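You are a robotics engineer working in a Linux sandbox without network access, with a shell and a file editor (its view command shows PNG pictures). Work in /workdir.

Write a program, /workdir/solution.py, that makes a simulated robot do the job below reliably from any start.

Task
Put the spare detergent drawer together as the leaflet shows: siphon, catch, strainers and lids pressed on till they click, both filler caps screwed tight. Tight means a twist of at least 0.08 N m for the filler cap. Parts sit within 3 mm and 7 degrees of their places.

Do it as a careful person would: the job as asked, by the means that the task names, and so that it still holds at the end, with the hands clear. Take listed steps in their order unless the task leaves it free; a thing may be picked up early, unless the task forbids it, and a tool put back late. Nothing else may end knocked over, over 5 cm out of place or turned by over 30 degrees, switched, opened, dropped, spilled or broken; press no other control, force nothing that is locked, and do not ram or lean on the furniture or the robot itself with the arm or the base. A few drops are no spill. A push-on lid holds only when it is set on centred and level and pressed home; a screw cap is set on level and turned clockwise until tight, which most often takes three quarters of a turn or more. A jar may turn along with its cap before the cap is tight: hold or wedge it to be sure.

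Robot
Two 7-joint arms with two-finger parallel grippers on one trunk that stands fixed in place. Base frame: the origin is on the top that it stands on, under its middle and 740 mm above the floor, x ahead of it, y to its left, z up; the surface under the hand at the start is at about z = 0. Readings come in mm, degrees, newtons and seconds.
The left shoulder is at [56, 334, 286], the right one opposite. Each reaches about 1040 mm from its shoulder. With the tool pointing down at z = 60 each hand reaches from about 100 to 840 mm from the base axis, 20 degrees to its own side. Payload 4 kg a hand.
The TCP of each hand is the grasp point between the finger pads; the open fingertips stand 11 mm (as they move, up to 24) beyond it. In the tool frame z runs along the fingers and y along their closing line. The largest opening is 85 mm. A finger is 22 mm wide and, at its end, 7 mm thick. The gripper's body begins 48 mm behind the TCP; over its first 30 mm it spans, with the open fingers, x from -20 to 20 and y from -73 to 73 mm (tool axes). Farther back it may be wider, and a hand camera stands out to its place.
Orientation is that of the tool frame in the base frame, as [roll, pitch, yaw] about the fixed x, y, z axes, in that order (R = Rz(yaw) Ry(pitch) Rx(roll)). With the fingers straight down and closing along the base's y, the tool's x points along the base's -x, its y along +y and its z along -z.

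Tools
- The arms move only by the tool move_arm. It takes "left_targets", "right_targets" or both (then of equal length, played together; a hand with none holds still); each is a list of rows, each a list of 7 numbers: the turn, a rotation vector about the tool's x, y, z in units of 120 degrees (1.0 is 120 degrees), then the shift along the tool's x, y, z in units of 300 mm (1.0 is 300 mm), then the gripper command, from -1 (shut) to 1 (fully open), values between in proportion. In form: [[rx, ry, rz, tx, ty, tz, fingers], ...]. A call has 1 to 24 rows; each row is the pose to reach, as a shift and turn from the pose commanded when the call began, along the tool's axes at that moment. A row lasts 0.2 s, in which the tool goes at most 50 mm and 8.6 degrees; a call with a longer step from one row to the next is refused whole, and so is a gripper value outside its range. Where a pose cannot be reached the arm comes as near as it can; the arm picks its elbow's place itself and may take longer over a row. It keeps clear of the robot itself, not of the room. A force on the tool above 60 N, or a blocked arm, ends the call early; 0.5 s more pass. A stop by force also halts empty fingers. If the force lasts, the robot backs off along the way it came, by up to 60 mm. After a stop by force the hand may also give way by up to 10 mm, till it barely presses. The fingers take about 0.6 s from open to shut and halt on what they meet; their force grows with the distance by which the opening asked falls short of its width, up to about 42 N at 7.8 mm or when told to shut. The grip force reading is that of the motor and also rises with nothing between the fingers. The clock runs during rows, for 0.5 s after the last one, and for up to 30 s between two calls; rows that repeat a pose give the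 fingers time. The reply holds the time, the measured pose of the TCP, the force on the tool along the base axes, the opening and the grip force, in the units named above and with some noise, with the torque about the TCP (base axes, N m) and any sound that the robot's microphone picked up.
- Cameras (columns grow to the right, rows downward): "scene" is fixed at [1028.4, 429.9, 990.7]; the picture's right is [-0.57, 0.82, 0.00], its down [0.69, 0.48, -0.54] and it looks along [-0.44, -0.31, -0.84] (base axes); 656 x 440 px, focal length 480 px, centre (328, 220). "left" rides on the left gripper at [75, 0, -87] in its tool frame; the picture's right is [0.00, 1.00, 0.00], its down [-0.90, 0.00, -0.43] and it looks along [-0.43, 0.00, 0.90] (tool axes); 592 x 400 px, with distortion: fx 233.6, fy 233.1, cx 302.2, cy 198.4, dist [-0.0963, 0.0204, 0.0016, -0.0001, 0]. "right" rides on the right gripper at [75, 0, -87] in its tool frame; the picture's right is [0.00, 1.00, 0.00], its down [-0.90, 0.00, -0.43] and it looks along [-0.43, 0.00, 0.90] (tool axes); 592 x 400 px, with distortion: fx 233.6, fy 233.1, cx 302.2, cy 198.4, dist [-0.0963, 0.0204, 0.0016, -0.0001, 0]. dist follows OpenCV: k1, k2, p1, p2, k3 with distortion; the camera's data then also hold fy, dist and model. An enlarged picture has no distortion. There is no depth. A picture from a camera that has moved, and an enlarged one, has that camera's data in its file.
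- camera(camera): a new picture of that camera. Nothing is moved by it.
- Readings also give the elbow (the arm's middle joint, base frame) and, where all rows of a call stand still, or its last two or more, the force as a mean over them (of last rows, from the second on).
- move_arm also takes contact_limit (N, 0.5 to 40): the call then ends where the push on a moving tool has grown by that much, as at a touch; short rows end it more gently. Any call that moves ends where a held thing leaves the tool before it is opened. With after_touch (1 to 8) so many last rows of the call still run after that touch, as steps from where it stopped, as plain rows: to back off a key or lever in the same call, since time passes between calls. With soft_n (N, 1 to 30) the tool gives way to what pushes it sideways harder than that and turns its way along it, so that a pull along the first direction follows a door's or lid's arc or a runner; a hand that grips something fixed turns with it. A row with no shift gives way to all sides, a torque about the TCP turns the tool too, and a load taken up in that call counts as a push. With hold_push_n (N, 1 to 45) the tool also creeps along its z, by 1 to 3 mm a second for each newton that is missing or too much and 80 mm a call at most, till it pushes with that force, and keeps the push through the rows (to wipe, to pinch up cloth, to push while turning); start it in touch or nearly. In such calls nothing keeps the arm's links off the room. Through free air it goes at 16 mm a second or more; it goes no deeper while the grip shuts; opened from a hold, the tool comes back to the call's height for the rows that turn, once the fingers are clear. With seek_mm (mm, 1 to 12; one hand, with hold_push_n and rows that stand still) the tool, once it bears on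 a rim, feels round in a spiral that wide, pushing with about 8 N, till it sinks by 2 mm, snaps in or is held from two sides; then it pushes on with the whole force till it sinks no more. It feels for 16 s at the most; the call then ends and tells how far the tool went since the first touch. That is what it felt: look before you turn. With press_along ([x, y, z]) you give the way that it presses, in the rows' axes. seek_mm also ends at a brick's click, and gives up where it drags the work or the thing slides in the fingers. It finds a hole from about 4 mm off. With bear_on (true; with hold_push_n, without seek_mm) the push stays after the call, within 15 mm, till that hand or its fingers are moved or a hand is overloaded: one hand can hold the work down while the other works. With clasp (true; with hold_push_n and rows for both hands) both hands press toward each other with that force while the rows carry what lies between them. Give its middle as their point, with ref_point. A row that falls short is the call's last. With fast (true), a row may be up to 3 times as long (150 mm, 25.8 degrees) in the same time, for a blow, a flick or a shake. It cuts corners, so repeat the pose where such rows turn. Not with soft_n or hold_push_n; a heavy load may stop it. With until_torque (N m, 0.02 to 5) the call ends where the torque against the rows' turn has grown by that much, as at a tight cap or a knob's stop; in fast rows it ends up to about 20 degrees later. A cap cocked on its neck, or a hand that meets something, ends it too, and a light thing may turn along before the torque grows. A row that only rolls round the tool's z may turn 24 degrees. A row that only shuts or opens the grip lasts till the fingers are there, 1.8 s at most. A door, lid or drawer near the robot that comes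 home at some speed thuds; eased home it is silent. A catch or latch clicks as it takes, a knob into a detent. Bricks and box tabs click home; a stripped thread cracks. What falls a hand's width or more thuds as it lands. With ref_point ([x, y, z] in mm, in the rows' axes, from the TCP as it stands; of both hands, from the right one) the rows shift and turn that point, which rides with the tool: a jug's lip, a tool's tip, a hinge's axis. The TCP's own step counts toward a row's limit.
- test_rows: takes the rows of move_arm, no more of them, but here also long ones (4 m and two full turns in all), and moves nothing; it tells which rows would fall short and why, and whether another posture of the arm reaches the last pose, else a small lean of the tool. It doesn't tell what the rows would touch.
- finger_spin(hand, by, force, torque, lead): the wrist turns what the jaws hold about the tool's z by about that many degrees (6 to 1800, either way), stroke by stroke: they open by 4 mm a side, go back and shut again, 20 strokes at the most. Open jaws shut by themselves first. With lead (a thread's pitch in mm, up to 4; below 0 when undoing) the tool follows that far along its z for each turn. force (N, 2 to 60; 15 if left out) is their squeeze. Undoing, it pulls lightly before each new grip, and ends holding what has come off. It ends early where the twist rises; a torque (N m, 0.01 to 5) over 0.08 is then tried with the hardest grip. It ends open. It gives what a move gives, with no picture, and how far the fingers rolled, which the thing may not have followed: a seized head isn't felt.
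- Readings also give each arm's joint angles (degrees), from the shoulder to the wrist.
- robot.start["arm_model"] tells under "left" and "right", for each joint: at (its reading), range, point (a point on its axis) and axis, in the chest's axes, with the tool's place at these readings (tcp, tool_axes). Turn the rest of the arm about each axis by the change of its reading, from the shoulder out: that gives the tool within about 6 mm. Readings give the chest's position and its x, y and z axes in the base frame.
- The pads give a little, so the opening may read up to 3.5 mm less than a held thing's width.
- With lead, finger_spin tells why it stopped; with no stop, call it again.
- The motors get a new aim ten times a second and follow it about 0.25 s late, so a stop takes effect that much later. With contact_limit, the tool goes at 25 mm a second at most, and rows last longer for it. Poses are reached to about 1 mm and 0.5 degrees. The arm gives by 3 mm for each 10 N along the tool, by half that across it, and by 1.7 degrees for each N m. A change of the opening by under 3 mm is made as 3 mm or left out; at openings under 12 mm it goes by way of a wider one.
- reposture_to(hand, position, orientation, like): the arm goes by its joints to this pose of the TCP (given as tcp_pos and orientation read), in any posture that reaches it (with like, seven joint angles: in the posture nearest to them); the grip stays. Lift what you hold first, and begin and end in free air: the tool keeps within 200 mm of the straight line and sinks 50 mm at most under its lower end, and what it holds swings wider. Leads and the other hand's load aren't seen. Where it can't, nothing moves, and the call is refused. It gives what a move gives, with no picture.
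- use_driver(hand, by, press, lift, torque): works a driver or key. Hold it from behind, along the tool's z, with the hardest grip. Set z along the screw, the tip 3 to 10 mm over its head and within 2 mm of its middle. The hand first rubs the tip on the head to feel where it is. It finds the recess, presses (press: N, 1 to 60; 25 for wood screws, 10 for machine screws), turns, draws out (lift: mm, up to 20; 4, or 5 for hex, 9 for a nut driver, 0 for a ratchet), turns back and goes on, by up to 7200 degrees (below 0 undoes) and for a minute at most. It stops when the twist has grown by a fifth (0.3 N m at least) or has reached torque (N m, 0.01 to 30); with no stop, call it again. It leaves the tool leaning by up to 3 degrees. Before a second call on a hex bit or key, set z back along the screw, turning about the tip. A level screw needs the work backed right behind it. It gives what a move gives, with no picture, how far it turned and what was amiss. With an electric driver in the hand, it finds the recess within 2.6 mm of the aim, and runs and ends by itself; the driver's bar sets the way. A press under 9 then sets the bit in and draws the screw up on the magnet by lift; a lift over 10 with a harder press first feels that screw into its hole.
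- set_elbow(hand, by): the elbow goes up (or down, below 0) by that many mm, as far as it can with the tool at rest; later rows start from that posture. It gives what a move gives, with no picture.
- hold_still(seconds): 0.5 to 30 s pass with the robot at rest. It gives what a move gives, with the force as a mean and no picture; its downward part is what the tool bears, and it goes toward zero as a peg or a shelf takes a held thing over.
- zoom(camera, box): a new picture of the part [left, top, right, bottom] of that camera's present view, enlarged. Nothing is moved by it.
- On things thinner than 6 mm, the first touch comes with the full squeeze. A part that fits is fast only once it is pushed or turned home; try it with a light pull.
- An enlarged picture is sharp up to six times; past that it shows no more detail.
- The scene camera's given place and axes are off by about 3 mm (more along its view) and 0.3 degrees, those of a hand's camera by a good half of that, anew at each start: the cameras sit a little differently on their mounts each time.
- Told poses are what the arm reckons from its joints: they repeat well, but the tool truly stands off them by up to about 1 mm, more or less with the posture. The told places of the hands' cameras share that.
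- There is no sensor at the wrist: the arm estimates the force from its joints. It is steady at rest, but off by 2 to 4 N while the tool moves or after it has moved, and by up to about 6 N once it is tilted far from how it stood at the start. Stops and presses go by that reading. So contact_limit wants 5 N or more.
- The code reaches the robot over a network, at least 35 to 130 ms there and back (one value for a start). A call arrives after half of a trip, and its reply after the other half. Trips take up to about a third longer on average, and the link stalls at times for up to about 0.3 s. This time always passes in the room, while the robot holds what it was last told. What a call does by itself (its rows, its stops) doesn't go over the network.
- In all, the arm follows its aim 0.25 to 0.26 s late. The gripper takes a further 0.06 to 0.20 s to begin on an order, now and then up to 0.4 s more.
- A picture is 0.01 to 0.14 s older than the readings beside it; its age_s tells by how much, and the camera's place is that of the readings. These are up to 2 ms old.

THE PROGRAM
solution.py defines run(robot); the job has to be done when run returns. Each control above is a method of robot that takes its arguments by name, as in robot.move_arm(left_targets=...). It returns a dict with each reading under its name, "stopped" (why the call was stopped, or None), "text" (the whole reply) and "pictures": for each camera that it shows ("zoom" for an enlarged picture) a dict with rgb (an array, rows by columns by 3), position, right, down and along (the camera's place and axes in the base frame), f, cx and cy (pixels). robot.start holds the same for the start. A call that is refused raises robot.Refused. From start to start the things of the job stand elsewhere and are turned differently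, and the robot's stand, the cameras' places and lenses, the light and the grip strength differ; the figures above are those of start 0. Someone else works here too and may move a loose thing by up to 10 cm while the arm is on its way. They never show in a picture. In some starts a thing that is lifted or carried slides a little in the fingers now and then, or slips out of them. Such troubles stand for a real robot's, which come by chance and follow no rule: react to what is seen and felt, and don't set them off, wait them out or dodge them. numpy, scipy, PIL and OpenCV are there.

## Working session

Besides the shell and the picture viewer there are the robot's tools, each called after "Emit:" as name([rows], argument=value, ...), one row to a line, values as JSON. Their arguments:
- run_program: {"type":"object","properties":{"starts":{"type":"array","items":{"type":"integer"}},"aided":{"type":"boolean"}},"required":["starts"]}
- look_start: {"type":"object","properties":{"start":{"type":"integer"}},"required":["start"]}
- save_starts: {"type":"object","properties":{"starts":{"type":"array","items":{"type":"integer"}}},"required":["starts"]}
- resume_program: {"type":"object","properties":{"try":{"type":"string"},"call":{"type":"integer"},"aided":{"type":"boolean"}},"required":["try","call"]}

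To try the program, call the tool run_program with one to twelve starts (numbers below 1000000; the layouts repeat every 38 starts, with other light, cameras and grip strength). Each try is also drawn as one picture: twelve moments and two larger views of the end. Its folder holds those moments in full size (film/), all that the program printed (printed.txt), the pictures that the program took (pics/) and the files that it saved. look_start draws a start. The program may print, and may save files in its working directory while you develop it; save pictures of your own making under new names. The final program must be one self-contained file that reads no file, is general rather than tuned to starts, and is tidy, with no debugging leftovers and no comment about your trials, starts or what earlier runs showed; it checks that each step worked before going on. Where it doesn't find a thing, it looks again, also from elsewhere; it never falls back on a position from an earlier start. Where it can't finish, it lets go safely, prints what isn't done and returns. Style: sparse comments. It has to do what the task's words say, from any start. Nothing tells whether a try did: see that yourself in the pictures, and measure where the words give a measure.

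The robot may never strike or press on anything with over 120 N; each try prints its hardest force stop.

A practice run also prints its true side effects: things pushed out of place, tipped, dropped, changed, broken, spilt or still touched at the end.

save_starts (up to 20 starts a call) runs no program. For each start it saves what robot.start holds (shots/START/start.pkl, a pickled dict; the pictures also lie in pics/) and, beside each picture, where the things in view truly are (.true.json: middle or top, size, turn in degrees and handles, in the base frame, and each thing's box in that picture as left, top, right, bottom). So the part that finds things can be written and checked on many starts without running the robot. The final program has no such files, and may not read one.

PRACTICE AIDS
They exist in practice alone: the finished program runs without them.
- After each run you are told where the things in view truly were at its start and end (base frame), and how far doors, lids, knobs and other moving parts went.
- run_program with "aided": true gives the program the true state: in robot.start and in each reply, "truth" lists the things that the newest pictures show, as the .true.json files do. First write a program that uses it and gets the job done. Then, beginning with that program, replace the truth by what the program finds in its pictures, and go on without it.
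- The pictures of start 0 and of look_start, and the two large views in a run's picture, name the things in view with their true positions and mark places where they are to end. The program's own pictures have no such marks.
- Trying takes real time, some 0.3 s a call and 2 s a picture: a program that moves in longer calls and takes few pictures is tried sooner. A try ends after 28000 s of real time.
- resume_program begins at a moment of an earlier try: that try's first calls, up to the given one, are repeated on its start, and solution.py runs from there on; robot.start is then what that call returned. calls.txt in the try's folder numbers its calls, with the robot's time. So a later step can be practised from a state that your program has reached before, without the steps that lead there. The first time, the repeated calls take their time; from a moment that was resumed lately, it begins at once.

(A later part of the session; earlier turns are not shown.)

```bash
cd /workdir && for s in 581 7; do tail -4 runs/070_start$s/log.txt | cut -c1-150; done; grep -h "DROP\|STAYED\|LIES\|TROUBLE\|get_out\|drag\|pour" runs/070_start3/log.txt runs/070_start7/log.txt | grep -v slipped| sed 's/  */ /g' | cut -c1-140
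```

```text
    leg=best_leg(legs); g=leg.give; tool=lambda h=0:raised(leg.target@g.turn[0]@inverse(p.local),h)
                          ^^^^^^^^
AttributeError: 'NoneType' object has no attribute 'give'

    leg=best_leg(legs); g=leg.give; tool=lambda h=0:raised(leg.target@g.turn[0]@inverse(p.local),h)
                          ^^^^^^^^
AttributeError: 'NoneType' object has no attribute 'give'

 54.8 DROP powder flap from [261.2 129.1 85.3]
 60.8 LIES powder flap [285.2 128.4 15.5] tilt 96 TRUE ([285.0, 128.0, 18.0], 97, [-6.0, 41.0])
 93.8 STAYED False TRUE ([295.0, 72.0, 95.0], 18)
 100.5 STAYED True TRUE ([283.0, 71.0, 23.0], 0)
 108.3 LIES powder flap [274.9 70.9 12.4] tilt 96 TRUE ([277.0, 71.0, 21.0], 99, [-7.0, 50.0])
 122.0 LIES powder flap [277. 70.5 19.6] tilt 99 TRUE ([277.0, 71.0, 21.0], 99, [-7.0, 50.0])
 150.6 STAYED True TRUE ([283.0, 71.0, 23.0], 0)
 182.8 DROP powder flap from [219.8 127.4 85.1]
 192.7 LIES powder flap [274.3 128.9 13.7] tilt 98 TRUE ([274.0, 127.0, 18.0], 97, [-6.0, 41.0])
 226.0 STAYED False TRUE ([282.0, 72.0, 107.0], 7)
 232.7 STAYED True TRUE ([277.0, 70.0, 23.0], 0)
 248.3 LIES powder flap [460. 40. 8.6] tilt 95 TRUE ([275.0, 127.0, 118.0], 96, [89.0, 147.0])
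 279.6 TROUBLE the right hand did not arrive: stopped (right hand): the held thing left the tool; the commanded pose is now the measured one
 282.3 #263 drag powder flap
 314.8 LIES powder flap [503.1 77.4 8.5] tilt 95 TRUE ([501.0, 77.0, 9.0], 95, [-5.0, 22.0])
 380.1 DROP powder flap from [234.2 127.2 85. ]
 387.5 LIES powder flap [218.8 125. 35.8] tilt 0 TRUE ([218.0, 126.0, 36.0], 0, [4.0, 68.0])
 411.1 STAYED True TRUE ([277.0, 70.0, 23.0], 0)
 421.1 DROP powder flap from [329.1 125.9 84.8]
 437.8 LIES powder flap [337.8 137.9 31.7] tilt 36 TRUE ([337.0, 137.0, 36.0], 37, [4.0, 68.0])
 482.9 STAYED True TRUE ([277.0, 70.0, 23.0], 0)
 491.0 DROP powder flap from [322.2 70.8 84.7]
 497.0 LIES powder flap [296.4 62.5 12.3] tilt 95 TRUE ([294.0, 65.0, 30.0], 131, [0.0, 59.0])
 528.2 #442 get_out powder flap tray
 528.2 #442 pour tray cost 17 left
 549.9 TROUBLE the left hand did not arrive: stopped in row 3 (left hand): the held thing left the tool; the commanded pose is now the measu
 551.2 #452 pour tray cost 15 left
 580.0 TROUBLE the right hand has no free way
 581.3 TROUBLE the right hand has no free way
 582.6 TROUBLE the right hand has no free way
 586.7 TROUBLE the right hand has no free way
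 592.8 TROUBLE the right hand has no free way
 594.1 TROUBLE the right hand has no free way
 595.4 TROUBLE the right hand has no free way
 609.5 TROUBLE the right hand has no free way
 617.8 TROUBLE the right hand has no free way
 619.5 TROUBLE the right hand has no free way
 620.9 TROUBLE the right hand has no free way
 628.2 TROUBLE not found: powder flap
 684.3 #560 get_out powder flap tray
 684.3 #560 pour tray cost 21 right
 710.0 #571 pour tray cost 17 right
 779.1 LIES powder flap [ 280.8 -193.2 31.4] tilt 75 TRUE ([266.0, -226.0, 17.0], 78, [0.0, 34.0])
 791.9 LIES powder flap [ 267.2 -225.8 17.3] tilt 78 TRUE ([266.0, -226.0, 17.0], 78, [0.0, 34.0])
 63.9 DROP powder flap from [392. 2.7 84.8]
 70.7 LIES powder flap [369.4 4.3 12.4] tilt 95 TRUE ([370.0, 4.0, 18.0], 97, [-6.0, 41.0])
 102.2 STAYED True TRUE ([338.0, -47.0, 23.0], 0)
 135.3 DROP powder flap from [286.8 18.2 85.2]
 145.5 LIES powder flap [295.9 6.1 35.7] tilt 0 TRUE ([296.0, 6.0, 36.0], 0, [4.0, 68.0])
 173.7 STAYED True TRUE ([338.0, -47.0, 23.0], 0)
```

```bash
cd /workdir && ./ex 070_start3 85 109 30; ./ex 070_start3 220 250 30; ./ex 070_start3 497 790 70
```

```text
 88.7 fit8 low s=0.71 w=0.62 d=[ 0.3 -0.1 0.7]
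 93.8 fit9 has_stayed tray s=0.19 n=1.80 d=[6.1 2.9 0.4] r=[0. -0. -1.8]
 93.8 STAYED False TRUE ([295.0, 72.0, 95.0], 18)
 100.5 fit10 has_stayed tray s=0.45 n=1.64 d=[-3.9 -1.7 -0.2] r=[0. 0. -0.3]
 100.5 STAYED True TRUE ([283.0, 71.0, 23.0], 0)
 100.5 #134 set_down powder flap cost 23 left
 104.9 #136 reposture_to stopped (left hand): the held thing left the tool 
 104.9 TROUBLE the powder flap has slipped from the left hand
 108.3 scan left powder flap:0.63
 108.3 LIES powder flap [274.9 70.9 12.4] tilt 96 TRUE ([277.0, 71.0, 21.0], 99, [-7.0, 50.0])
 108.3 #146 take powder flap cost 27 right

 221.1 fit23 low s=0.57 w=0.56 d=[ 0.2 -1. 0.1]
 226.0 fit24 has_stayed tray s=0.20 n=1.46 d=[-2.3 -7.1 0. ] r=[-0. -0. 1.5]
 226.0 STAYED False TRUE ([282.0, 72.0, 107.0], 7)
 232.7 fit25 has_stayed tray s=0.71 n=0.70 d=[-3.3 -0.1 -0.5] r=[-0. -0. 0.2]
 232.7 STAYED True TRUE ([277.0, 70.0, 23.0], 0)
 232.7 #231 set_down powder flap cost 113 left
 248.3 LIES powder flap [460. 40. 8.6] tilt 95 TRUE ([275.0, 127.0, 118.0], 96, [89.0, 147.0])
 248.3 #237 take powder flap cost 117 right

 497.0 scan left powder flap:0.41
 497.0 LIES powder flap [296.4 62.5 12.3] tilt 95 TRUE ([294.0, 65.0, 30.0], 131, [0.0, 59.0])
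 497.0 #420 take powder flap cost 53 right
 511.5 scan right powder flap:LOST
 528.2 scan right powder flap:0.66
 528.2 #442 get_out powder flap tray
 528.2 #442 pour tray cost 17 left
 528.2 #442 take tray cost 17 left
 544.8 fit46 low s=0.61 w=0.61 d=[ 1.2 -0.4 -0.2]
 549.9 #451 move_arm stopped in row 3 (left hand): the held thing left the tool 
 549.9 TROUBLE the left hand did not arrive: stopped in row 3 (left hand): the held thing left the tool; the commanded pose is now the mea
 551.2 #452 pour tray cost 15 left
 580.0 TROUBLE the right hand has no free way
 581.3 TROUBLE the right hand has no free way
 582.6 TROUBLE the right hand has no free way
   (1 empty scans)
 586.7 TROUBLE the right hand has no free way
   (1 empty scans)
 592.8 TROUBLE the right hand has no free way
 594.1 TROUBLE the right hand has no free way
 595.4 TROUBLE the right hand has no free way
   (1 empty scans)
 609.5 TROUBLE the right hand has no free way
   (1 empty scans)
 617.8 TROUBLE the right hand has no free way
 619.5 TROUBLE the right hand has no free way
 620.9 TROUBLE the right hand has no free way
   (1 empty scans)
 628.2 TROUBLE not found: powder flap
 628.2 #504 set_down tray cost 23 left
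   (3 empty scans)
 684.3 scan left powder flap:0.62
 684.3 #560 get_out powder flap tray
 684.3 #560 pour tray cost 21 right
 684.3 #560 take tray cost 21 right
 705.7 fit47 low s=0.71 w=0.71 d=[-1.3 -0.6 -0.1]
 710.0 #571 pour tray cost 17 right
 751.3 scan left powder flap:0.58
 751.3 #597 set_down tray cost 14 right
 779.1 LIES powder flap [ 280.8 -193.2 31.4] tilt 75 TRUE ([266.0, -226.0, 17.0], 78, [0.0, 34.0])
 779.1 #603 take powder flap cost 7 left
```

```bash
cd /workdir && export OPENBLAS_NUM_THREADS=1 && python3 - <<'E'
exec(open('dev/sub.py').read())
p='src/i_job.py'
sub(p,"""        vessels = [t for t in self.things if t.kind.is_vessel and (t.fast or t is self.tray) and t.distance(point) < 60]
        return sorted(vessels, key=lambda t: t.distance(point) + 20 * (t is self.tray))
""","""        vessels = [t for t in self.vessels() if (t.fast or t is self.tray) and t.distance(point) < 60]
        return sorted(vessels, key=lambda t: t.distance(point) + 20 * (t is self.tray))
""",
"""        vessels = (t for t in self.things[::-1] if t.kind.is_vessel and t.known and not t.carried)
        vessel = next((t for t in vessels if boxes.gap(t.shape.boxes.at(t.T))[0] < 2 and t.distance(middle) < 20), None)
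""","""        beneath = (t for t in self.vessels() if not t.carried and t.distance(middle) < 20)
        vessel = next((t for t in beneath if boxes.gap(t.shape.boxes.at(t.T))[0] < 2), None)
""",
"""            try:
                if not part.known and part.looks > 15""","""            try:
                if not self.tray.known:
                    self.find_again(self.tray, failures)
                if not part.known and part.looks > 15""",
"""        if not part.carried and not planner.can_seat():
            self.slide_drawer(planner.failures)
""","""        if not part.carried and self.tray.tumbled:
            self.put_aside(self.tray, self.tray_place)
        elif not part.carried and not planner.can_seat():
            self.slide_drawer(planner.failures)
""",
"""        def put_back(_, planner):
            leg = planner.failures < 2 and planner.has_room(stood, 0) and planner.carry(stood)
            self.set_down(vessel, leg or planner.next_leg(by_table=True))

""","",
"""            self.persist(vessel, put_back, lambda: not vessel.carried)
""","""            self.put_aside(vessel, stood)
""",
"""        part.put(leg.target)
        self.rise(hand)
""","""        part.put(leg.target)
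        part.tumbled &= part is not self.tray
        self.rise(hand)
""",
"leg = hand.load and Planner(","leg = hand.load and self.tray.known and Planner(")
between(p,"    def toward_table(","    def get_out(",'''    def put_aside(self, part, place=None):
        """Set a thing down on the table, at a given place if there is room."""
        def toward_table(_, planner):
            if not planner.can_take():
                return self.drag(part, planner)
            leg = place is not None and planner.failures < 2 and planner.has_room(place, 0) and planner.carry(place)
            self.follow(part, leg or planner.next_leg(by_table=True))

        part.fast, part.gripped = False, part.gripped if part.carried else None
        self.persist(part, toward_table, lambda: part.gripped is not None and part.known and not part.carried)

''')
p='src/h_sight.py'
sub(p,"""    def vessel_round(self, thing, T):""","""    def vessels(self):
        return [t for t in self.things[::-1] if t.kind.is_vessel and t.known]

    def vessel_round(self, thing, T):""",
"""        vessels = (t for t in self.things[::-1] if t.kind.is_vessel and t.known and thing.kind.is_small)
        return next((t for t in vessels if t.encloses(apply(T, thing.shape.middle))), None)
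""","""        middle = apply(T, thing.shape.middle)
        return next((t for t in self.vessels() if thing.kind.is_small and t.encloses(middle)), None)
""",
"""            view, screens = View(hand.lens), room.screens()
""","""            if hand.other.load:
                cost[hand.body(q).gap(room.other_arm(hand, 25)) < 15] = np.inf
            view, screens = View(hand.lens), room.screens()
""",
"""        self.check_ends(views)
        for view""","""        self.check_ends(views)
        self.tray_place = self.tray.T
        for view""",
"""        self.room = Room(self.hands, self.leaflet, self.things)
""","""        self.room, self.tray_place = Room(self.hands, self.leaflet, self.things), None
""",
"spread((4, 4, 1), (0.3, 0.3, 2.5))","spread((7, 7, 1), (0.3, 0.3, 4))",
"""            tray.put(max(fits, key=lambda found: found.score).T)
""","""            best = max(fits, key=lambda found: found.score)
            tray.put(best.T)
            if best.score < 0.43 and len(built) < 5:
                tray.forget()
""")
E
grep -n "def postures" -A22 src/d_arm.py
```

```text
56:    def postures(self, T, swivel):
57-        """Elbow-up joint angles for tool poses, the elbow swung aside by swivel degrees."""
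58-        reach = T[:, :3, 3] - self.hand * T[:, :3, 2] - self.shoulder
59-        d = np.clip(np.linalg.norm(reach, axis=1), self.upper - self.fore + 1, self.upper + self.fore - 1)
60-        u = unit(reach)
61-        up = unit(Z - u * u[:, 2:])
62-        swivel = np.radians(swivel)[:, None]
63-        side = np.cos(swivel) * up + np.sin(swivel) * np.cross(u, up)
64-        lift = np.arccos((self.upper ** 2 + d * d - self.fore ** 2) / (2 * self.upper * d))[:, None]
65-        bend = np.arccos((d * d - self.upper ** 2 - self.fore ** 2) / (2 * self.upper * self.fore))
66-        z, x = np.cos(lift) * u + np.sin(lift) * side, np.sin(lift) * u - np.cos(lift) * side
67-        upper = np.stack([x, np.cross(z, x), z], 2)
68-        wrist = np.swapaxes(upper @ spin(Y, bend), 1, 2) @ T[:, :3, :3] @ self.tool[:3, :3].T
69-
70-        def euler(R):
71-            return np.c_[np.arctan2(R[:, 1, 2], R[:, 0, 2]), np.arccos(np.clip(R[:, 2, 2], -1, 1)),
72-                         np.arctan2(R[:, 2, 1], -R[:, 2, 0])]
73-
74-        return wrap(np.degrees(np.c_[euler(upper), bend, euler(wrist)]) * self.sense)
75-
76-    def links(self, q):
77-        """Balls round the arm's links, and the tool poses."""
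78-        points, _, T = self.forward(q)
```

```bash
cd /workdir && export OPENBLAS_NUM_THREADS=1 && python3 - <<'E'
exec(open('dev/sub.py').read())
sub('src/h_sight.py',"""        self.check_ends(views)
        self.tray_place = self.tray.T
""","""        self.tray.tumbled = False
        self.check_ends(views)
""",
"""        self.room, self.tray_place = Room(self.hands, self.leaflet, self.things), None
""","""        self.room = Room(self.hands, self.leaflet, self.things)
""",
"""            tray.put(best.T)
            if best.score < 0.43 and len(built) < 5:
                tray.forget()
""","""            if best.score > 0.43 or len(built) > 4:
                tray.put(best.T)
            else:
                tray.forget()
""")
sub('src/b_parts.py',"""        self.base, self.local = base, T if base is None else inverse(base.T) @ T
""","""        self.base, self.local = base, T if base is None else inverse(base.T) @ T
        if base is None and not self.tumbled:
            self.stood = T
""","self.last_seen = self.content = None","self.last_seen = self.stood = self.content = None")
sub('src/i_job.py',"self.put_aside(self.tray, self.tray_place)","self.put_aside(self.tray, self.tray.stood)",
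"""        seated, stood = vessel.fast, vessel.T

        def empty(_, planner):
            self.pour(vessel, *planner.pouring(stood))

""","",
"""            self.persist(vessel, empty, lambda: vessel.content is None)
            if not seated:
                self.find_again(part)
        if not seated:
            self.put_aside(vessel, stood)

    def pour(self, vessel, leg, tools, spot):
""","""            self.persist(vessel, self.pour, lambda: vessel.content is None)
            if not seated:
                self.find_again(part)
        if vessel.carried and not seated:
            self.put_aside(vessel, vessel.stood)

    def pour(self, vessel, planner):
        leg, tools, spot = planner.pouring()
""",
"""        vessel.fast, vessel.content = False, part
""","""        seated, vessel.fast, vessel.content = vessel.fast, False, part
""")
sub('src/f_plan.py',"""    def free_spots(self, obstacles, radius, count):
        \"\"\"Roomy spots on the table that both hands reach.\"\"\"
        room = self.room
""","""    def free_spots(self, radius, count):
        \"\"\"Roomy spots on the table that both hands reach; the tray's own place is kept for it.\"\"\"
        room, tray, obstacles = self.room, self.room.things[0], self.room.obstacles(self.part)
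        for thing in {tray, self.part} if self.part.content else {tray} - {self.part}:
            obstacles += thing.shape.boxes.at(thing.stood)
""",
"self.free_spots(self.room.obstacles(part), part.shape.reach, 3)","self.free_spots(part.shape.reach, 3)",
"    def pouring(self, stood):","    def pouring(self):",
"self.free_spots(room.obstacles() + shape.boxes.at(stood), 60, 8)","self.free_spots(60, 8)",
"        best = self.onward(self.takes, True)\n","        best = self.part.parent and self.onward(self.takes, True)\n")
E
grep -n "class Boxes" -A32 src/a_geometry.py
```

```text
80:class Boxes:
81-    """Oriented boxes, each swollen by a margin; the poses may carry one leading batch axis."""
82-
83-    def __init__(self, poses, half, margin=0.0):
84-        self.poses, self.half = np.array(poses, float), np.array(half, float)
85-        self.margin = np.broadcast_to(margin, len(self.half))
86-
87-    def at(self, T, margin=0.0):
88-        return Boxes(T[..., None, :, :] @ self.poses, self.half, self.margin + margin)
89-
90-    def __add__(self, other):
91-        return Boxes(np.concatenate([self.poses, other.poses], -3), np.r_[self.half, other.half],
92-                     np.r_[self.margin, other.margin])
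93-
94-    def flat(self):
95-        count = self.poses.size // (16 * len(self.half))
96-        return Boxes(self.poses.reshape(-1, 4, 4), np.tile(self.half, (count, 1)), np.tile(self.margin, count))
97-
98-    def beyond(self, normals):
99-        """How far each member of the batch reaches along each normal."""
100-        poses = self.poses.reshape(-1, len(self.half), 4, 4)
101-        reach = (np.abs(normals @ poses[..., :3, :3]) * self.half[:, None]).sum(-1)
102-        return (poses[..., :3, 3] @ normals.T + reach + self.margin[:, None]).max(1)
103-
104-    def gap(self, fixed, enough=20.0):
105-        """The least gap to some fixed boxes for each member of the batch, by separating axes."""
106-        poses = self.poses.reshape(-1, len(self.half), 4, 4)
107-        least = np.full(len(poses), enough)
108-        bulk = np.linalg.norm(self.half, axis=1) + self.margin + enough
109-        for back, half, margin in zip(inverse(fixed.poses), fixed.half, fixed.margin):
110-            t = poses[..., :3, 3] @ back[:3, :3].T + back[:3, 3]
111-            n, a = np.nonzero((np.maximum(np.abs(t) - half, 0) ** 2).sum(-1) < (bulk + margin) ** 2)
112-            if not len(n):
```

```bash
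cd /workdir && export OPENBLAS_NUM_THREADS=1 && cp /tmp/src_069/f_plan.py src/f_plan.py && python3 - <<'E'
exec(open('dev/sub.py').read())
sub('src/f_plan.py',
"        best = self.onward(self.takes, True)\n","        best = self.part.parent and self.onward(self.takes, True)\n",
"""        part, kind = self.part, self.part.kind
        lying""","""        part, kind, tray = self.part, self.part.kind, self.room.things[0]
        obstacles = self.room.obstacles(part)
        if part is not tray and tray.tumbled:
            obstacles += tray.shape.boxes.at(tray.stood)
        lying""",
"self.free_spots(self.room.obstacles(part), part.shape.reach, 3)","self.free_spots(obstacles, part.shape.reach, 3)")
sub('src/i_job.py',"""        part.forget()
        part.looks, part.hideouts = 0, [other for other in part.hideouts if other is not vessel]
        seated, vessel.fast, vessel.content = vessel.fast, False, part
""","""        seated, stood = vessel.fast, vessel.T

        def empty(_, planner):
            self.pour(vessel, *planner.pouring(stood))

        part.forget()
        part.looks, part.hideouts = 0, [other for other in part.hideouts if other is not vessel]
        vessel.fast, vessel.content = False, part
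""","self.persist(vessel, self.pour,","self.persist(vessel, empty,","self.put_aside(vessel, vessel.stood)","self.put_aside(vessel, stood)",
"""    def pour(self, vessel, planner):
        leg, tools, spot = planner.pouring()
""","""    def pour(self, vessel, leg, tools, spot):
""")
sub('dev/e27.py',"for k in range(60):","for k in range(400):\n            if len(legs)>3: break","turn(X,_rng.uniform(65,90))","turn(X,_rng.uniform(65-k/8,90))")
E
diff /tmp/src_069 src; python3 dev/build.py dev/spy.py dev/e20.py dev/e27.py
```

```text
diff /tmp/src_069/b_parts.py src/b_parts.py
264c264
<         self.base = self.local = self.gripped = self.sure = self.last_seen = self.content = None
---
>         self.base = self.local = self.gripped = self.sure = self.last_seen = self.stood = self.content = None
306a307,308
>         if base is None and not self.tumbled:
>             self.stood = T
diff /tmp/src_069/f_plan.py src/f_plan.py
259c259
<         best = self.onward(self.takes, True)
---
>         best = self.part.parent and self.onward(self.takes, True)
359c359,362
<         part, kind = self.part, self.part.kind
---
>         part, kind, tray = self.part, self.part.kind, self.room.things[0]
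>         obstacles = self.room.obstacles(part)
>         if part is not tray and tray.tumbled:
>             obstacles += tray.shape.boxes.at(tray.stood)
363c366
<         for spot, rest in itertools.product(self.free_spots(self.room.obstacles(part), part.shape.reach, 3), rests):
---
>         for spot, rest in itertools.product(self.free_spots(obstacles, part.shape.reach, 3), rests):
diff /tmp/src_069/h_sight.py src/h_sight.py
123a124,126
>     def vessels(self):
>         return [t for t in self.things[::-1] if t.kind.is_vessel and t.known]
> 
126,127c129,130
<         vessels = (t for t in self.things[::-1] if t.kind.is_vessel and t.known and thing.kind.is_small)
<         return next((t for t in vessels if t.encloses(apply(T, thing.shape.middle))), None)
---
>         middle = apply(T, thing.shape.middle)
>         return next((t for t in self.vessels() if thing.kind.is_small and t.encloses(middle)), None)
264a268,269
>             if hand.other.load:
>                 cost[hand.body(q).gap(room.other_arm(hand, 25)) < 15] = np.inf
328a334
>         self.tray.tumbled = False
362a369,372
>     def has_stayed(self, thing, hand):
>         found = self.measure(thing, [hand.look()], spread((7, 7, 1), (0.3, 0.3, 4)))
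>         return found.score > 0.35 or found.seen < 0.3
> 
391c401,405
<             tray.put(max(fits, key=lambda found: found.score).T)
---
>             best = max(fits, key=lambda found: found.score)
>             if best.score > 0.43 or len(built) > 4:
>                 tray.put(best.T)
>             else:
>                 tray.forget()
diff /tmp/src_069/i_job.py src/i_job.py
69c69
<         self.rise(hand)
---
>         self.lift(hand, part)
71a72,85
>     def lift(self, hand, part):
>         """Lift a gripped part; if the tray or tank that it lies in comes along, set both down and tilt it free."""
>         start, middle, boxes = hand.aim, part.middle, part.shape.boxes.at(part.T)
>         beneath = (t for t in self.vessels() if not t.carried and t.distance(middle) < 20)
>         vessel = next((t for t in beneath if boxes.gap(t.shape.boxes.at(t.T))[0] < 2), None)
>         for tilt in (18, -18, 0):
>             self.rise(hand)
>             if vessel is None or self.has_stayed(vessel, hand):
>                 return
>             hand.feel(shifted(hand.aim, (middle - part.middle)[2] * Z), 10, contact_limit=10)
>             hand.feel(twisted(start, np.r_[2 * Z, np.radians(tilt) * vessel.T[:3, 1]], middle), contact_limit=15)
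>         self.let_go(hand)
>         raise Trouble(f'the {part.name} is jammed in the {vessel.name}')
> 
173a188
>         part.tumbled &= part is not self.tray
372c387
<         vessels = [t for t in self.things if t.kind.is_vessel and (t.fast or t is self.tray) and t.distance(point) < 60]
---
>         vessels = [t for t in self.vessels() if (t.fast or t is self.tray) and t.distance(point) < 60]
390c405
<         part.tumbled = True
---
>         part.tumbled, views = True, []
392c407,409
<         self.search([part], centre * (1, 1, 0), radius + 50 * failures, (200, 330), [])
---
>         self.search([part], centre * (1, 1, 0), radius + 50 * failures, (200, 330), views)
>         if part is self.tray:
>             self.check_ends(views)
400a418,419
>                 if not self.tray.known:
>                     self.find_again(self.tray, failures)
425c444,446
<         if not part.carried and not planner.can_seat():
---
>         if not part.carried and self.tray.tumbled:
>             self.put_aside(self.tray, self.tray.stood)
>         elif not part.carried and not planner.can_seat():
436,440c457,463
<     def toward_table(self, part, planner):
<         if planner.can_take():
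<             self.follow(part, planner.next_leg(by_table=True))
<         else:
<             self.drag(part, planner)
---
>     def put_aside(self, part, place=None):
>         """Set a thing down on the table, at a given place if there is room."""
>         def toward_table(_, planner):
>             if not planner.can_take():
>                 return self.drag(part, planner)
>             leg = place is not None and planner.failures < 2 and planner.has_room(place, 0) and planner.carry(place)
>             self.follow(part, leg or planner.next_leg(by_table=True))
442,444c465,466
<     def put_aside(self, part):
<         part.fast, part.gripped = False, None
<         self.persist(part, self.toward_table, lambda: part.gripped is not None and part.known and not part.carried)
---
>         part.fast, part.gripped = False, part.gripped if part.carried else None
>         self.persist(part, toward_table, lambda: part.gripped is not None and part.known and not part.carried)
456,459d477
<         def put_back(_, planner):
<             leg = planner.failures < 2 and planner.has_room(stood, 0) and planner.carry(stood)
<             self.set_down(vessel, leg or planner.next_leg(by_table=True))
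< 
467,468c485,486
<         if not seated:
<             self.persist(vessel, put_back, lambda: not vessel.carried)
---
>         if vessel.carried and not seated:
>             self.put_aside(vessel, stood)
496c514
<                 leg = hand.load and Planner(self.room, hand.load).next_leg(by_table=True)
---
>                 leg = hand.load and self.tray.known and Planner(self.room, hand.load).next_leg(by_table=True)
```

Emit:
run_program(starts=[581,5,7,20,30,12], aided=true)

```text
start 581: the program ran to its end; ended at 1260 s after 935 calls; force stops 0; side effects: none; picture: runs/071_start581/film.png
truly, at the start (base frame, mm): detergent drawer tray middle [263.0, -230.0, 23.0], turned -87.0 degrees; powder flap middle [369.0, -13.0, 32.0], turned 79.0 degrees; drawer front middle [424.0, -350.0, 37.0], turned -100.0 degrees; detergent tank middle [222.0, -76.0, 30.0], turned -94.0 degrees; softener tank middle [249.0, -445.0, 30.0], turned -101.0 degrees; siphon cap middle [516.0, -559.0, 11.0], turned 116.0 degrees; strainer middle [424.0, -37.0, 9.0], turned -47.0 degrees; detergent tank lid middle [211.0, 64.0, 11.0], turned 74.0 degrees; filler cap middle [460.0, 40.0, 8.0], turned 5.0 degrees; strainer middle [320.0, -367.0, 9.0], turned -55.0 degrees; softener tank lid middle [19.0, -495.0, 11.0], turned 150.0 degrees; filler cap middle [122.0, -630.0, 8.0], turned 109.0 degrees; leaflet middle [592.0, -213.0, 133.0], turned -94.0 degrees; catch block middle [378.0, 80.0, 9.0], turned -90.0 degrees; plastic cup middle [598.0, -870.0, 50.0], turned -90.0 degrees; dish brush middle [598.0, 280.0, 20.0], turned -82.0 degrees
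truly, at the end (base frame, mm): detergent drawer tray middle [283.0, -199.0, 23.0], turned -93.0 degrees; powder flap middle [236.0, -140.0, 18.0], turned 89.0 degrees; drawer front middle [424.0, -350.0, 37.0], turned -100.0 degrees; detergent tank middle [93.0, -215.0, 30.0], turned 28.0 degrees; softener tank middle [249.0, -445.0, 30.0], turned -101.0 degrees; siphon cap middle [516.0, -559.0, 11.0], turned 116.0 degrees; strainer middle [424.0, -37.0, 9.0], turned -47.0 degrees; detergent tank lid middle [211.0, 64.0, 11.0], turned 74.0 degrees; filler cap middle [460.0, 40.0, 8.0], turned 5.0 degrees; strainer middle [320.0, -367.0, 9.0], turned -55.0 degrees; softener tank lid middle [19.0, -495.0, 11.0], turned 150.0 degrees; filler cap middle [122.0, -630.0, 8.0], turned 109.0 degrees
FAIL [4]

start 5: the program ran to its end; ended at 953 s after 654 calls; force stops 0; side effects: dose tray is still touched; dose flap is still touched; picture: runs/071_start5/film.png
truly, at the start (base frame, mm): detergent drawer tray middle [385.0, -205.0, 23.0], turned 124.0 degrees; powder flap middle [388.0, 20.0, 32.0], turned -122.0 degrees; drawer front middle [439.0, -464.0, 37.0], turned 47.0 degrees; detergent tank middle [79.0, -154.0, 30.0], turned -136.0 degrees; softener tank middle [562.0, -318.0, 30.0], turned 26.0 degrees; siphon cap middle [738.0, -456.0, 11.0], turned -165.0 degrees; release catch middle [333.0, -30.0, 9.0], turned -141.0 degrees; strainer middle [88.0, 83.0, 9.0], turned 144.0 degrees; detergent tank lid middle [233.0, -8.0, 11.0], turned -38.0 degrees; strainer middle [512.0, -496.0, 9.0], turned 57.0 degrees; softener tank lid middle [281.0, -431.0, 11.0], turned 32.0 degrees; filler cap middle [585.0, -463.0, 8.0],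 turned -9.0 degrees; leaflet middle [666.0, -59.0, 133.0], turned -39.0 degrees; catch block middle [211.0, 112.0, 9.0], turned -45.0 degrees
truly, at the end (base frame, mm): detergent drawer tray middle [490.0, -226.0, 383.0], turned -120.0 degrees; powder flap middle [498.0, -234.0, 130.0], turned 60.0 degrees; drawer front middle [439.0, -464.0, 37.0], turned 47.0 degrees; detergent tank middle [79.0, -154.0, 30.0], turned -136.0 degrees; softener tank middle [562.0, -318.0, 30.0], turned 26.0 degrees; siphon cap middle [738.0, -456.0, 11.0], turned -165.0 degrees; release catch middle [333.0, -30.0, 9.0], turned -141.0 degrees; detergent tank lid middle [233.0, -8.0, 11.0], turned -38.0 degrees; filler cap middle [91.0, -9.0, 8.0], turned 113.0 degrees; strainer middle [512.0, -496.0, 9.0], turned 57.0 degrees; softener tank lid middle [281.0, -431.0, 11.0], turned 32.0 degrees; filler cap middle [585.0, -463.0, 8.0], turned -9.0 degrees; leaflet middle [666.0, -59.0, 133.0], turned -39.0 degrees
FAIL [0]

start 7: the program ran to its end; ended at 737 s after 503 calls; force stops 0; side effects: none; picture: runs/071_start7/film.png
truly, at the start (base frame, mm): detergent drawer tray middle [339.0, -47.0, 23.0], turned -99.0 degrees; powder flap middle [168.0, 341.0, 32.0], turned -155.0 degrees; drawer front middle [386.0, -360.0, 37.0], turned 179.0 degrees; detergent tank middle [286.0, 115.0, 30.0], turned -86.0 degrees; softener tank middle [410.0, -487.0, 30.0], turned -101.0 degrees; siphon cap middle [419.0, -277.0, 11.0], turned 81.0 degrees; release catch middle [402.0, 395.0, 9.0], turned -175.0 degrees; strainer middle [427.0, 186.0, 9.0], turned -171.0 degrees; detergent tank lid middle [65.0, 117.0, 11.0], turned -92.0 degrees; filler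 cap middle [271.0, 208.0, 8.0], turned 86.0 degrees; strainer middle [205.0, -203.0, 9.0], turned -142.0 degrees; softener tank lid middle [142.0, -447.0, 11.0], turned -64.0 degrees; filler cap middle [351.0, -187.0, 8.0], turned 164.0 degrees; catch block middle [378.0, 280.0, 9.0], turned -90.0 degrees; dish brush middle [598.0, 480.0, 20.0], turned -82.0 degrees; leaflet middle [588.0, -23.0, 133.0], turned -92.0 degrees
truly, at the end (base frame, mm): detergent drawer tray middle [337.0, -47.0, 23.0], turned -99.0 degrees; powder flap middle [335.0, -47.0, 36.0], turned -99.0 degrees; drawer front middle [386.0, -360.0, 37.0], turned 179.0 degrees; detergent tank middle [286.0, 115.0, 30.0], turned -86.0 degrees; softener tank middle [410.0, -487.0, 30.0], turned -101.0 degrees; siphon cap middle [419.0, -277.0, 11.0], turned 81.0 degrees; release catch middle [402.0, 395.0, 9.0], turned -175.0 degrees; strainer middle [427.0, 186.0, 9.0], turned -171.0 degrees; detergent tank lid middle [65.0, 117.0, 11.0], turned -92.0 degrees; filler cap middle [271.0, 208.0, 8.0], turned 86.0 degrees; strainer middle [205.0, -203.0, 9.0], turned -142.0 degrees; softener tank lid middle [142.0, -447.0, 11.0], turned -64.0 degrees; filler cap middle [351.0, -187.0, 8.0], turned 164.0 degrees; leaflet middle [588.0, -23.0, 133.0], turned -92.0 degrees; catch block middle [378.0, 280.0, 9.0], turned -90.0 degrees; dish brush middle [598.0, 480.0, 20.0], turned -82.0 degrees
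OK

start 20: the program ran to its end; ended at 257 s after 180 calls; force stops 0; side effects: dose tray is still touched; dose flap is still touched; picture: runs/071_start20/film.png
truly, at the start (base frame, mm): detergent drawer tray middle [375.0, 23.0, 23.0], turned -88.0 degrees; powder flap middle [475.0, 204.0, 32.0], turned -118.0 degrees; drawer front middle [428.0, -191.0, 37.0], turned -89.0 degrees; detergent tank middle [127.0, 12.0, 30.0], turned 27.0 degrees; softener tank middle [177.0, -219.0, 30.0], turned 7.0 degrees; siphon cap middle [290.0, -106.0, 11.0], turned 26.0 degrees; release catch middle [514.0, 304.0, 9.0], turned 74.0 degrees; strainer middle [216.0, 283.0, 9.0], turned 6.0 degrees; detergent tank lid middle [299.0, 188.0, 11.0], turned -105.0 degrees; filler cap middle [329.0, 413.0, 8.0], turned -171.0 degrees; strainer middle [418.0, -333.0, 9.0], turned 32.0 degrees; softener tank lid middle [297.0, -256.0, 11.0], turned 171.0 degrees; filler cap middle [381.0, -433.0, 8.0], turned 52.0 degrees; catch block middle [428.0, 330.0, 9.0], turned -90.0 degrees; dish brush middle [648.0, 530.0, 20.0], turned -82.0 degrees; leaflet middle [651.0, -3.0, 133.0], turned -96.0 degrees
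truly, at the end (base frame, mm): detergent drawer tray middle [550.0, -175.0, 537.0], turned 46.0 degrees; powder flap middle [454.0, 137.0, 109.0], turned 93.0 degrees; drawer front middle [428.0, -191.0, 37.0], turned -89.0 degrees; detergent tank middle [127.0, 12.0, 30.0], turned 27.0 degrees; softener tank middle [177.0, -219.0, 30.0], turned 7.0 degrees; siphon cap middle [290.0, -106.0, 11.0], turned 26.0 degrees; release catch middle [514.0, 304.0, 9.0], turned 74.0 degrees; strainer middle [216.0, 283.0, 9.0], turned 6.0 degrees; detergent tank lid middle [299.0, 188.0, 11.0], turned -105.0 degrees; filler cap middle [329.0, 413.0, 8.0], turned -171.0 degrees; strainer middle [418.0, -333.0, 9.0], turned 32.0 degrees; softener tank lid middle [297.0, -256.0, 11.0], turned 171.0 degrees; filler cap middle [381.0, -433.0, 8.0], turned 52.0 degrees; catch block middle [428.0, 330.0, 9.0], turned -90.0 degrees; leaflet middle [651.0, -3.0, 133.0], turned -96.0 degrees; dish brush middle [648.0, 530.0, 20.0], turned -82.0 degrees
FAIL [4]

start 30: the program ran to its end; ended at 502 s after 404 calls; force stops 0; side effects: none; picture: runs/071_start30/film.png
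truly, at the start (base frame, mm): detergent drawer tray middle [325.0, 0.0, 23.0], turned -90.0 degrees; powder flap middle [236.0, 366.0, 32.0], turned -120.0 degrees; drawer front middle [475.0, -89.0, 37.0], turned -94.0 degrees; detergent tank middle [330.0, 154.0, 30.0], turned -88.0 degrees; softener tank middle [194.0, -195.0, 30.0], turned -34.0 degrees; siphon cap middle [387.0, -327.0, 11.0], turned 120.0 degrees; release catch middle [558.0, 163.0, 9.0], turned 103.0 degrees; strainer middle [134.0, 230.0, 9.0], turned 133.0 degrees; detergent tank lid middle [276.0, 264.0, 11.0], turned 108.0 degrees; filler cap middle [505.0, 301.0, 8.0], turned -136.0 degrees; strainer middle [153.0, -321.0, 9.0], turned -74.0 degrees; softener tank lid middle [361.0, -214.0, 11.0], turned 122.0 degrees; filler cap middle [284.0, -412.0, 8.0], turned 46.0 degrees; catch block middle [428.0, 330.0, 9.0], turned -90.0 degrees; leaflet middle [651.0, -88.0, 133.0], turned -93.0 degrees; dish brush middle [648.0, 530.0, 20.0], turned -82.0 degrees
truly, at the end (base frame, mm): detergent drawer tray middle [328.0, 2.0, 23.0], turned -90.0 degrees; powder flap middle [326.0, 2.0, 36.0], turned 90.0 degrees; drawer front middle [475.0, -89.0, 37.0], turned -94.0 degrees; detergent tank middle [330.0, 154.0, 30.0], turned -88.0 degrees; softener tank middle [194.0, -195.0, 30.0], turned -34.0 degrees; siphon cap middle [387.0, -327.0, 11.0], turned 120.0 degrees; release catch middle [558.0, 163.0, 9.0], turned 103.0 degrees; strainer middle [134.0, 230.0, 9.0], turned 133.0 degrees; detergent tank lid middle [276.0, 264.0, 11.0], turned 108.0 degrees; filler cap middle [505.0, 301.0, 8.0], turned -136.0 degrees; softener tank lid middle [361.0, -214.0, 11.0], turned 122.0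 degrees; filler cap middle [284.0, -412.0, 8.0], turned 46.0 degrees; leaflet middle [651.0, -88.0, 133.0], turned -93.0 degrees; catch block middle [428.0, 330.0, 9.0], turned -90.0 degrees
OK

start 12: the program ran to its end; ended at 735 s after 567 calls; force stops 0; side effects: none; picture: runs/071_start12/film.png
truly, at the start (base frame, mm): detergent drawer tray middle [331.0, 112.0, 23.0], turned -93.0 degrees; powder flap middle [341.0, 340.0, 32.0], turned 63.0 degrees; drawer front middle [418.0, -116.0, 37.0], turned -79.0 degrees; detergent tank middle [275.0, 250.0, 30.0], turned -87.0 degrees; softener tank middle [172.0, -56.0, 30.0], turned 89.0 degrees; siphon cap middle [278.0, -266.0, 11.0], turned 150.0 degrees; release catch middle [249.0, 447.0, 9.0], turned -109.0 degrees; strainer middle [98.0, 152.0, 9.0], turned 152.0 degrees; detergent tank lid middle [427.0, 523.0, 11.0], turned 100.0 degrees; filler cap middle [220.0, 541.0, 8.0], turned 30.0 degrees; strainer middle [325.0, -71.0, 9.0], turned 84.0 degrees; softener tank lid middle [271.0, -188.0, 11.0], turned 92.0 degrees; filler cap middle [119.0, -210.0, 8.0], turned -44.0 degrees; catch block middle [428.0, 430.0, 9.0], turned -90.0 degrees; leaflet middle [623.0, 126.0, 133.0], turned -76.0 degrees; dish brush middle [648.0, 630.0, 20.0], turned -82.0 degrees
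truly, at the end (base frame, mm): detergent drawer tray middle [320.0, 111.0, 23.0], turned -92.0 degrees; powder flap middle [318.0, 111.0, 36.0], turned -92.0 degrees; drawer front middle [418.0, -116.0, 37.0], turned -79.0 degrees; detergent tank middle [275.0, 250.0, 30.0], turned -87.0 degrees; softener tank middle [120.0, -140.0, 30.0], turned 60.0 degrees; siphon cap middle [278.0, -266.0, 11.0], turned 150.0 degrees; release catch middle [249.0, 447.0, 9.0], turned -109.0 degrees; strainer middle [98.0, 152.0, 9.0], turned 152.0 degrees; detergent tank lid middle [427.0, 523.0, 11.0], turned 100.0 degrees; filler cap middle [220.0, 541.0, 8.0], turned 30.0 degrees; strainer middle [325.0, -71.0, 9.0], turned 84.0 degrees; softener tank lid middle [271.0, -188.0, 11.0], turned 92.0 degrees; filler cap middle [119.0, -210.0, 8.0], turned -44.0 degrees; leaflet middle [623.0, 126.0, 133.0], turned -76.0 degrees; catch block middle [428.0, 430.0, 9.0], turned -90.0 degrees
OK
```

```bash
cd /workdir && for s in 20 5 581; do echo "=== $s"; grep -h "DROP\|STAYED\|LIES\|TROUBLE\|get_out\|drag\|pour\|put_aside\|Error\|set_down\|hand_over\|insert" runs/071_start$s/log.txt | sed 's/  */ /g; s/powder //g' | cut -c1-130 | tail -42; done
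```

```text
=== 20
 59.0 DROP flap from [416.1 80.4 84.8]
 61.8 TROUBLE the flap has slipped from the left hand
 69.7 #90 get_out flap tray
 69.7 #90 pour tray cost 19 left
 97.3 TROUBLE the fingers closed to 7 mm on the tray
 98.3 #104 pour tray cost 23 right
 134.3 #119 pour tray cost 15 right
 192.4 #145 put_aside tray
 192.4 TROUBLE there is no way to bring the tray to its place
 200.9 TROUBLE there is no way to bring the tray to its place
 202.4 TROUBLE there is no way to bring the tray to its place
 203.9 TROUBLE there is no way to bring the tray to its place
 205.4 TROUBLE there is no way to bring the tray to its place
 206.9 TROUBLE there is no way to bring the tray to its place
 208.4 TROUBLE there is no way to bring the tray to its place
 209.9 TROUBLE there is no way to bring the tray to its place
 211.4 TROUBLE there is no way to bring the tray to its place
 212.9 TROUBLE there is no way to bring the tray to its place
 214.4 TROUBLE there is no way to bring the tray to its place
 215.9 TROUBLE there is no way to bring the tray to its place
 217.5 TROUBLE there is no way to bring the tray to its place
 218.9 LIES flap [455. 137.2 8.6] tilt 95 TRUE ([455.0, 138.0, 9.0], 95, [-5.0, 22.0])
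 230.3 TROUBLE the right hand has no free way
 232.4 LIES flap [455. 137.2 8.6] tilt 95 TRUE ([455.0, 138.0, 9.0], 95, [-5.0, 22.0])
 self.insert(part, leg.give)
 File "solution.py", line 2623, in insert
AttributeError: 'NoneType' object has no attribute 'give'
=== 5
 563.8 #414 set_down flap cost 23 left
 578.4 LIES flap [160. 40. 8.6] tilt 95 TRUE ([270.0, -217.0, 110.0], 95, [96.0, 123.0])
 612.0 DROP flap from [ 363.5 -227.1 84.6]
 614.9 TROUBLE the flap has slipped from the left hand
 738.8 TROUBLE not found: flap
 738.8 #536 get_out flap tray
 738.8 #536 pour tray cost 20 right
 759.1 #548 pour tray cost 15 right
 802.0 #567 put_aside tray
 802.0 TROUBLE there is no way to bring the tray to its place
 808.4 TROUBLE there is no way to bring the tray to its place
 809.9 TROUBLE there is no way to bring the tray to its place
 811.4 TROUBLE there is no way to bring the tray to its place
 812.9 TROUBLE there is no way to bring the tray to its place
 814.4 TROUBLE there is no way to bring the tray to its place
 815.9 TROUBLE there is no way to bring the tray to its place
 817.4 TROUBLE there is no way to bring the tray to its place
 818.9 TROUBLE there is no way to bring the tray to its place
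 820.4 TROUBLE there is no way to bring the tray to its place
 821.9 TROUBLE there is no way to bring the tray to its place
 823.4 TROUBLE there is no way to bring the tray to its place
 824.9 TROUBLE there is no way to bring the tray to its place
 826.4 LIES flap [ 330.3 -118. 8.6] tilt 95 TRUE ([332.0, -119.0, 9.0], 95, [-5.0, 22.0])
 828.6 TROUBLE the left hand has no free way
 837.7 LIES flap [ 330.4 -118.7 8.5] tilt 95 TRUE ([332.0, -119.0, 9.0], 95, [-5.0, 22.0])
 845.2 TROUBLE the left hand has no free way
 846.6 LIES flap [ 330.4 -118.7 8.5] tilt 95 TRUE ([332.0, -119.0, 9.0], 95, [-5.0, 22.0])
 852.8 TROUBLE the right hand has no free way
 854.2 LIES flap [ 330.4 -118.7 8.5] tilt 95 TRUE ([332.0, -119.0, 9.0], 95, [-5.0, 22.0])
 857.5 TROUBLE the right hand has no free way
 858.9 LIES flap [ 330.4 -118.7 8.5] tilt 95 TRUE ([332.0, -119.0, 9.0], 95, [-5.0, 22.0])
 885.4 #611 insert flap
 888.0 TROUBLE the left hand has no free way
 890.7 #614 insert flap
 891.9 TROUBLE the left hand has no free way
 894.6 #617 set_down flap cost 20 left
 908.4 LIES flap [ 420. -140. 8.6] tilt 95 TRUE ([332.0, -119.0, 109.0], 95, [96.0, 123.0])
 914.3 TROUBLE the right hand has no free way
 915.6 LIES flap [ 420. -140. 8.6] tilt 95 TRUE ([332.0, -119.0, 109.0], 95, [96.0, 123.0])
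 934.2 #642 insert flap
 939.6 TROUBLE the drawer is not where it was
TypeError: 'NoneType' object is not subscriptable
=== 581
 113.9 TROUBLE the left hand did not arrive: stopped in row 3 (left hand): the held thing left the tool; the commanded pose is now
 114.5 #123 pour tray cost 17 left
 180.8 #164 put_aside tray
 180.8 #164 set_down tray cost 114 left
 213.1 LIES flap [ 204. -174. 12.5] tilt 96 TRUE ([208.0, -174.0, 18.0], 97, [-6.0, 41.0])
 268.3 LIES flap [ 207. -173.1 14.2] tilt 96 TRUE ([208.0, -174.0, 18.0], 97, [-6.0, 41.0])
 479.8 TROUBLE not found: flap
 499.6 LIES flap [ 208.1 -172.7 17. ] tilt 97 TRUE ([208.0, -174.0, 18.0], 97, [-6.0, 41.0])
 555.1 TROUBLE the flap is no longer where it was
 556.7 LIES flap [ 207.6 -161.8 16.6] tilt 95 TRUE ([209.0, -151.0, 18.0], 97, [-6.0, 41.0])
 563.1 LIES flap [ 208.3 -148.6 16.8] tilt 95 TRUE ([209.0, -151.0, 18.0], 97, [-6.0, 41.0])
 595.3 TROUBLE the flap is no longer where it was
 685.4 LIES flap [ 211.4 -136.9 16.7] tilt 97 TRUE ([210.0, -138.0, 18.0], 97, [-6.0, 41.0])
 752.0 LIES flap [ 210.3 -136.2 8.6] tilt 95 TRUE ([210.0, -138.0, 18.0], 97, [-6.0, 41.0])
 803.5 TROUBLE the left hand did not arrive: stopped in row 5 (left hand): the force on the tool changed by as much as was asked; 
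 804.5 #631 put_aside detergent tank
 827.8 TROUBLE the detergent tank has slipped from the left hand
 835.5 LIES detergent ta [307.2 -66.9 30. ] tilt 0 TRUE ([306.0, -68.0, 30.0], 0, [0.0, 60.0])
 876.0 #678 set_down detergent tank cost 16 left
 882.8 TROUBLE the left hand did not arrive: stopped in row 4 (left hand): the force on the tool changed by as much as was asked; 
 885.2 #682 set_down detergent tank cost 16 left
 896.3 TROUBLE the left hand did not arrive: stopped in row 4 (left hand): the force on the tool changed by as much as was asked; 
 898.7 #686 set_down detergent tank cost 17 left
 907.1 TROUBLE the left hand did not arrive: stopped in row 4 (left hand): the force on the tool changed by as much as was asked; 
 909.6 #690 set_down detergent tank cost 17 left
 921.0 TROUBLE the left hand did not arrive: stopped in row 4 (left hand): the force on the tool changed by as much as was asked; 
 923.5 #694 set_down detergent tank cost 26 left
 928.5 TROUBLE the left hand did not arrive: stopped in row 4 (left hand): the force on the tool changed by as much as was asked; 
 930.9 #698 set_down detergent tank cost 26 left
 941.9 TROUBLE the left hand did not arrive: stopped in row 4 (left hand): the force on the tool changed by as much as was asked; 
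 944.3 #702 set_down detergent tank cost 28 left
 952.3 TROUBLE the left hand did not arrive: stopped in row 4 (left hand): the force on the tool changed by as much as was asked; 
 954.8 #706 set_down detergent tank cost 28 left
 965.6 TROUBLE the left hand did not arrive: stopped in row 4 (left hand): the force on the tool changed by as much as was asked; 
 968.2 #710 set_down detergent tank cost 35 left
 989.1 LIES flap [ 210.9 -135.3 8.6] tilt 95 TRUE ([216.0, -140.0, 18.0], 97, [-6.0, 41.0])
 996.4 LIES flap [ 215.7 -138.8 17.3] tilt 97 TRUE ([216.0, -141.0, 18.0], 97, [-6.0, 41.0])
1038.5 TROUBLE the flap is no longer where it was
1039.9 LIES flap [ 215.6 -137.7 15.3] tilt 97 TRUE ([236.0, -140.0, 18.0], 97, [-6.0, 41.0])
1252.5 TROUBLE not found: flap
 if _T[0]>_MAXT: raise KeyError('time')
KeyError: 'time'
```

```bash
cd /workdir && grep -l "get_out" runs/0[3-6]*/log.txt | while read f; do grep -q DROP $f || echo $f $(grep -h get_out $f | sed 's/.*get_out//' | tr '\n' ';'); done; ls -d runs/0[3-6]*/ | wc -l;  ./ex 071_start581 205 300 30; ./ex 071_start581 499 600 30;  ./ex 071_start581 876 897 30
```

```text
runs/051_start25/log.txt strainer of the detergent tank tray;
runs/056_start509/log.txt powder flap tray;
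runs/057_start12/log.txt release catch tray;
runs/063_start531/log.txt strainer of the detergent tank tray;
226
 213.1 LIES powder flap [ 204. -174. 12.5] tilt 96 TRUE ([208.0, -174.0, 18.0], 97, [-6.0, 41.0])
 213.1 #173 take powder flap cost 33 left
 230.4 scan left powder flap:LOST
   (2 empty scans)
 268.3 scan right powder flap:0.63
 268.3 LIES powder flap [ 207. -173.1 14.2] tilt 96 TRUE ([208.0, -174.0, 18.0], 97, [-6.0, 41.0])
 268.3 #235 take powder flap cost 33 left
 288.4 scan left powder flap:LOST

 499.6 scan left powder flap:0.42
 499.6 LIES powder flap [ 208.1 -172.7 17. ] tilt 97 TRUE ([208.0, -174.0, 18.0], 97, [-6.0, 41.0])
 499.6 #429 take powder flap cost 28 left
 524.7 scan left powder flap:+0.36 d=[-0. 0.4 0.1] a=0
 538.6 fit9 low s=0.48 w=0.26 d=[-0.6 10.3 -0.2]
 540.2 scan left powder flap:-0.48 d=[-0.4 10.5 -0.5] a=2
 555.1 fit10 low s=0.23 w=0.05 d=[-7.4 17.9 -8.1]
 555.1 TROUBLE the powder flap is no longer where it was
 556.7 LIES powder flap [ 207.6 -161.8 16.6] tilt 95 TRUE ([209.0, -151.0, 18.0], 97, [-6.0, 41.0])
 556.7 #449 take powder flap cost 31 left
 563.1 scan left powder flap:-0.03 d=[ 0.7 13.2 0.2] a=2
 563.1 LIES powder flap [ 208.3 -148.6 16.8] tilt 95 TRUE ([209.0, -151.0, 18.0], 97, [-6.0, 41.0])
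 563.1 #457 take powder flap cost 31 left
 580.8 scan left powder flap:+0.31 d=[-0. -0.5 -0. ] a=0
 595.3 fit11 low s=0.20 w=0.03 d=[-0.4 8.8 -8.2]
 595.3 TROUBLE the powder flap is no longer where it was

 876.0 #678 set_down detergent tank cost 16 left
 882.8 TROUBLE the left hand did not arrive: stopped in row 4 (left hand): the force on the tool changed by as much as was asked; the comm
 885.2 #682 set_down detergent tank cost 16 left
 896.3 TROUBLE the left hand did not arrive: stopped in row 4 (left hand): the force on the tool changed by as much as was asked; the comm
```

```bash
cd /workdir && export OPENBLAS_NUM_THREADS=1 && cat > /tmp/v.py <<'E'
exec(open('/workdir/dev/replay.py').read())
R='runs/071_start581'
TR=pickle.load(open(R+'/truth.pkl','rb'))
for s in (173,429,449,678,682):
    job=state(R+f'/state{s:04d}.pkl')
    n=max(k for k in TR if k<=s+5 and any('tray' in t['name'] for t in TR[k]))
    print(s,job.tray.middle,np.degrees(np.arctan2(job.tray.T[1,0],job.tray.T[0,0])),n,[(t['centre'],t['turn']) for t in TR[n] if 'tray' in t['name']], [p.name for p in job.parts if not p.known])
print(job.hands[0].T[:3,3],job.hands[0].q,job.hands[0].force,job.hands[1].T[:3,3])
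G=groups(R,100,470); print([(g[0],len(g)) for g in G])
ims=[]
for n in [g[0] for g in G if g[0]>160][:7]+[g[0] for g in G if g[0]>428][:5]:
    im=pic(R,n)['rgb'][:,:,::-1].copy()
    im=cv2.resize(im,(592,400)); im=(255*(im/255)**.7).astype(np.uint8)
    cv2.putText(im,str(n),(10,30),0,1,(0,0,255),2); ims.append(im)
sheet(ims,4,.62)
E
python3 /tmp/v.py
```

```text
Traceback (most recent call last):
  File "/tmp/v.py", line 7, in <module>
    print(s,job.tray.middle,np.degrees(np.arctan2(job.tray.T[1,0],job.tray.T[0,0])),n,[(t['centre'],t['turn']) for t in TR[n] if 'tray' in t['name']], [p.name for p in job.parts if not p.known])
                                                                                                    ~^^^^^^^^
KeyError: 'turn'
```

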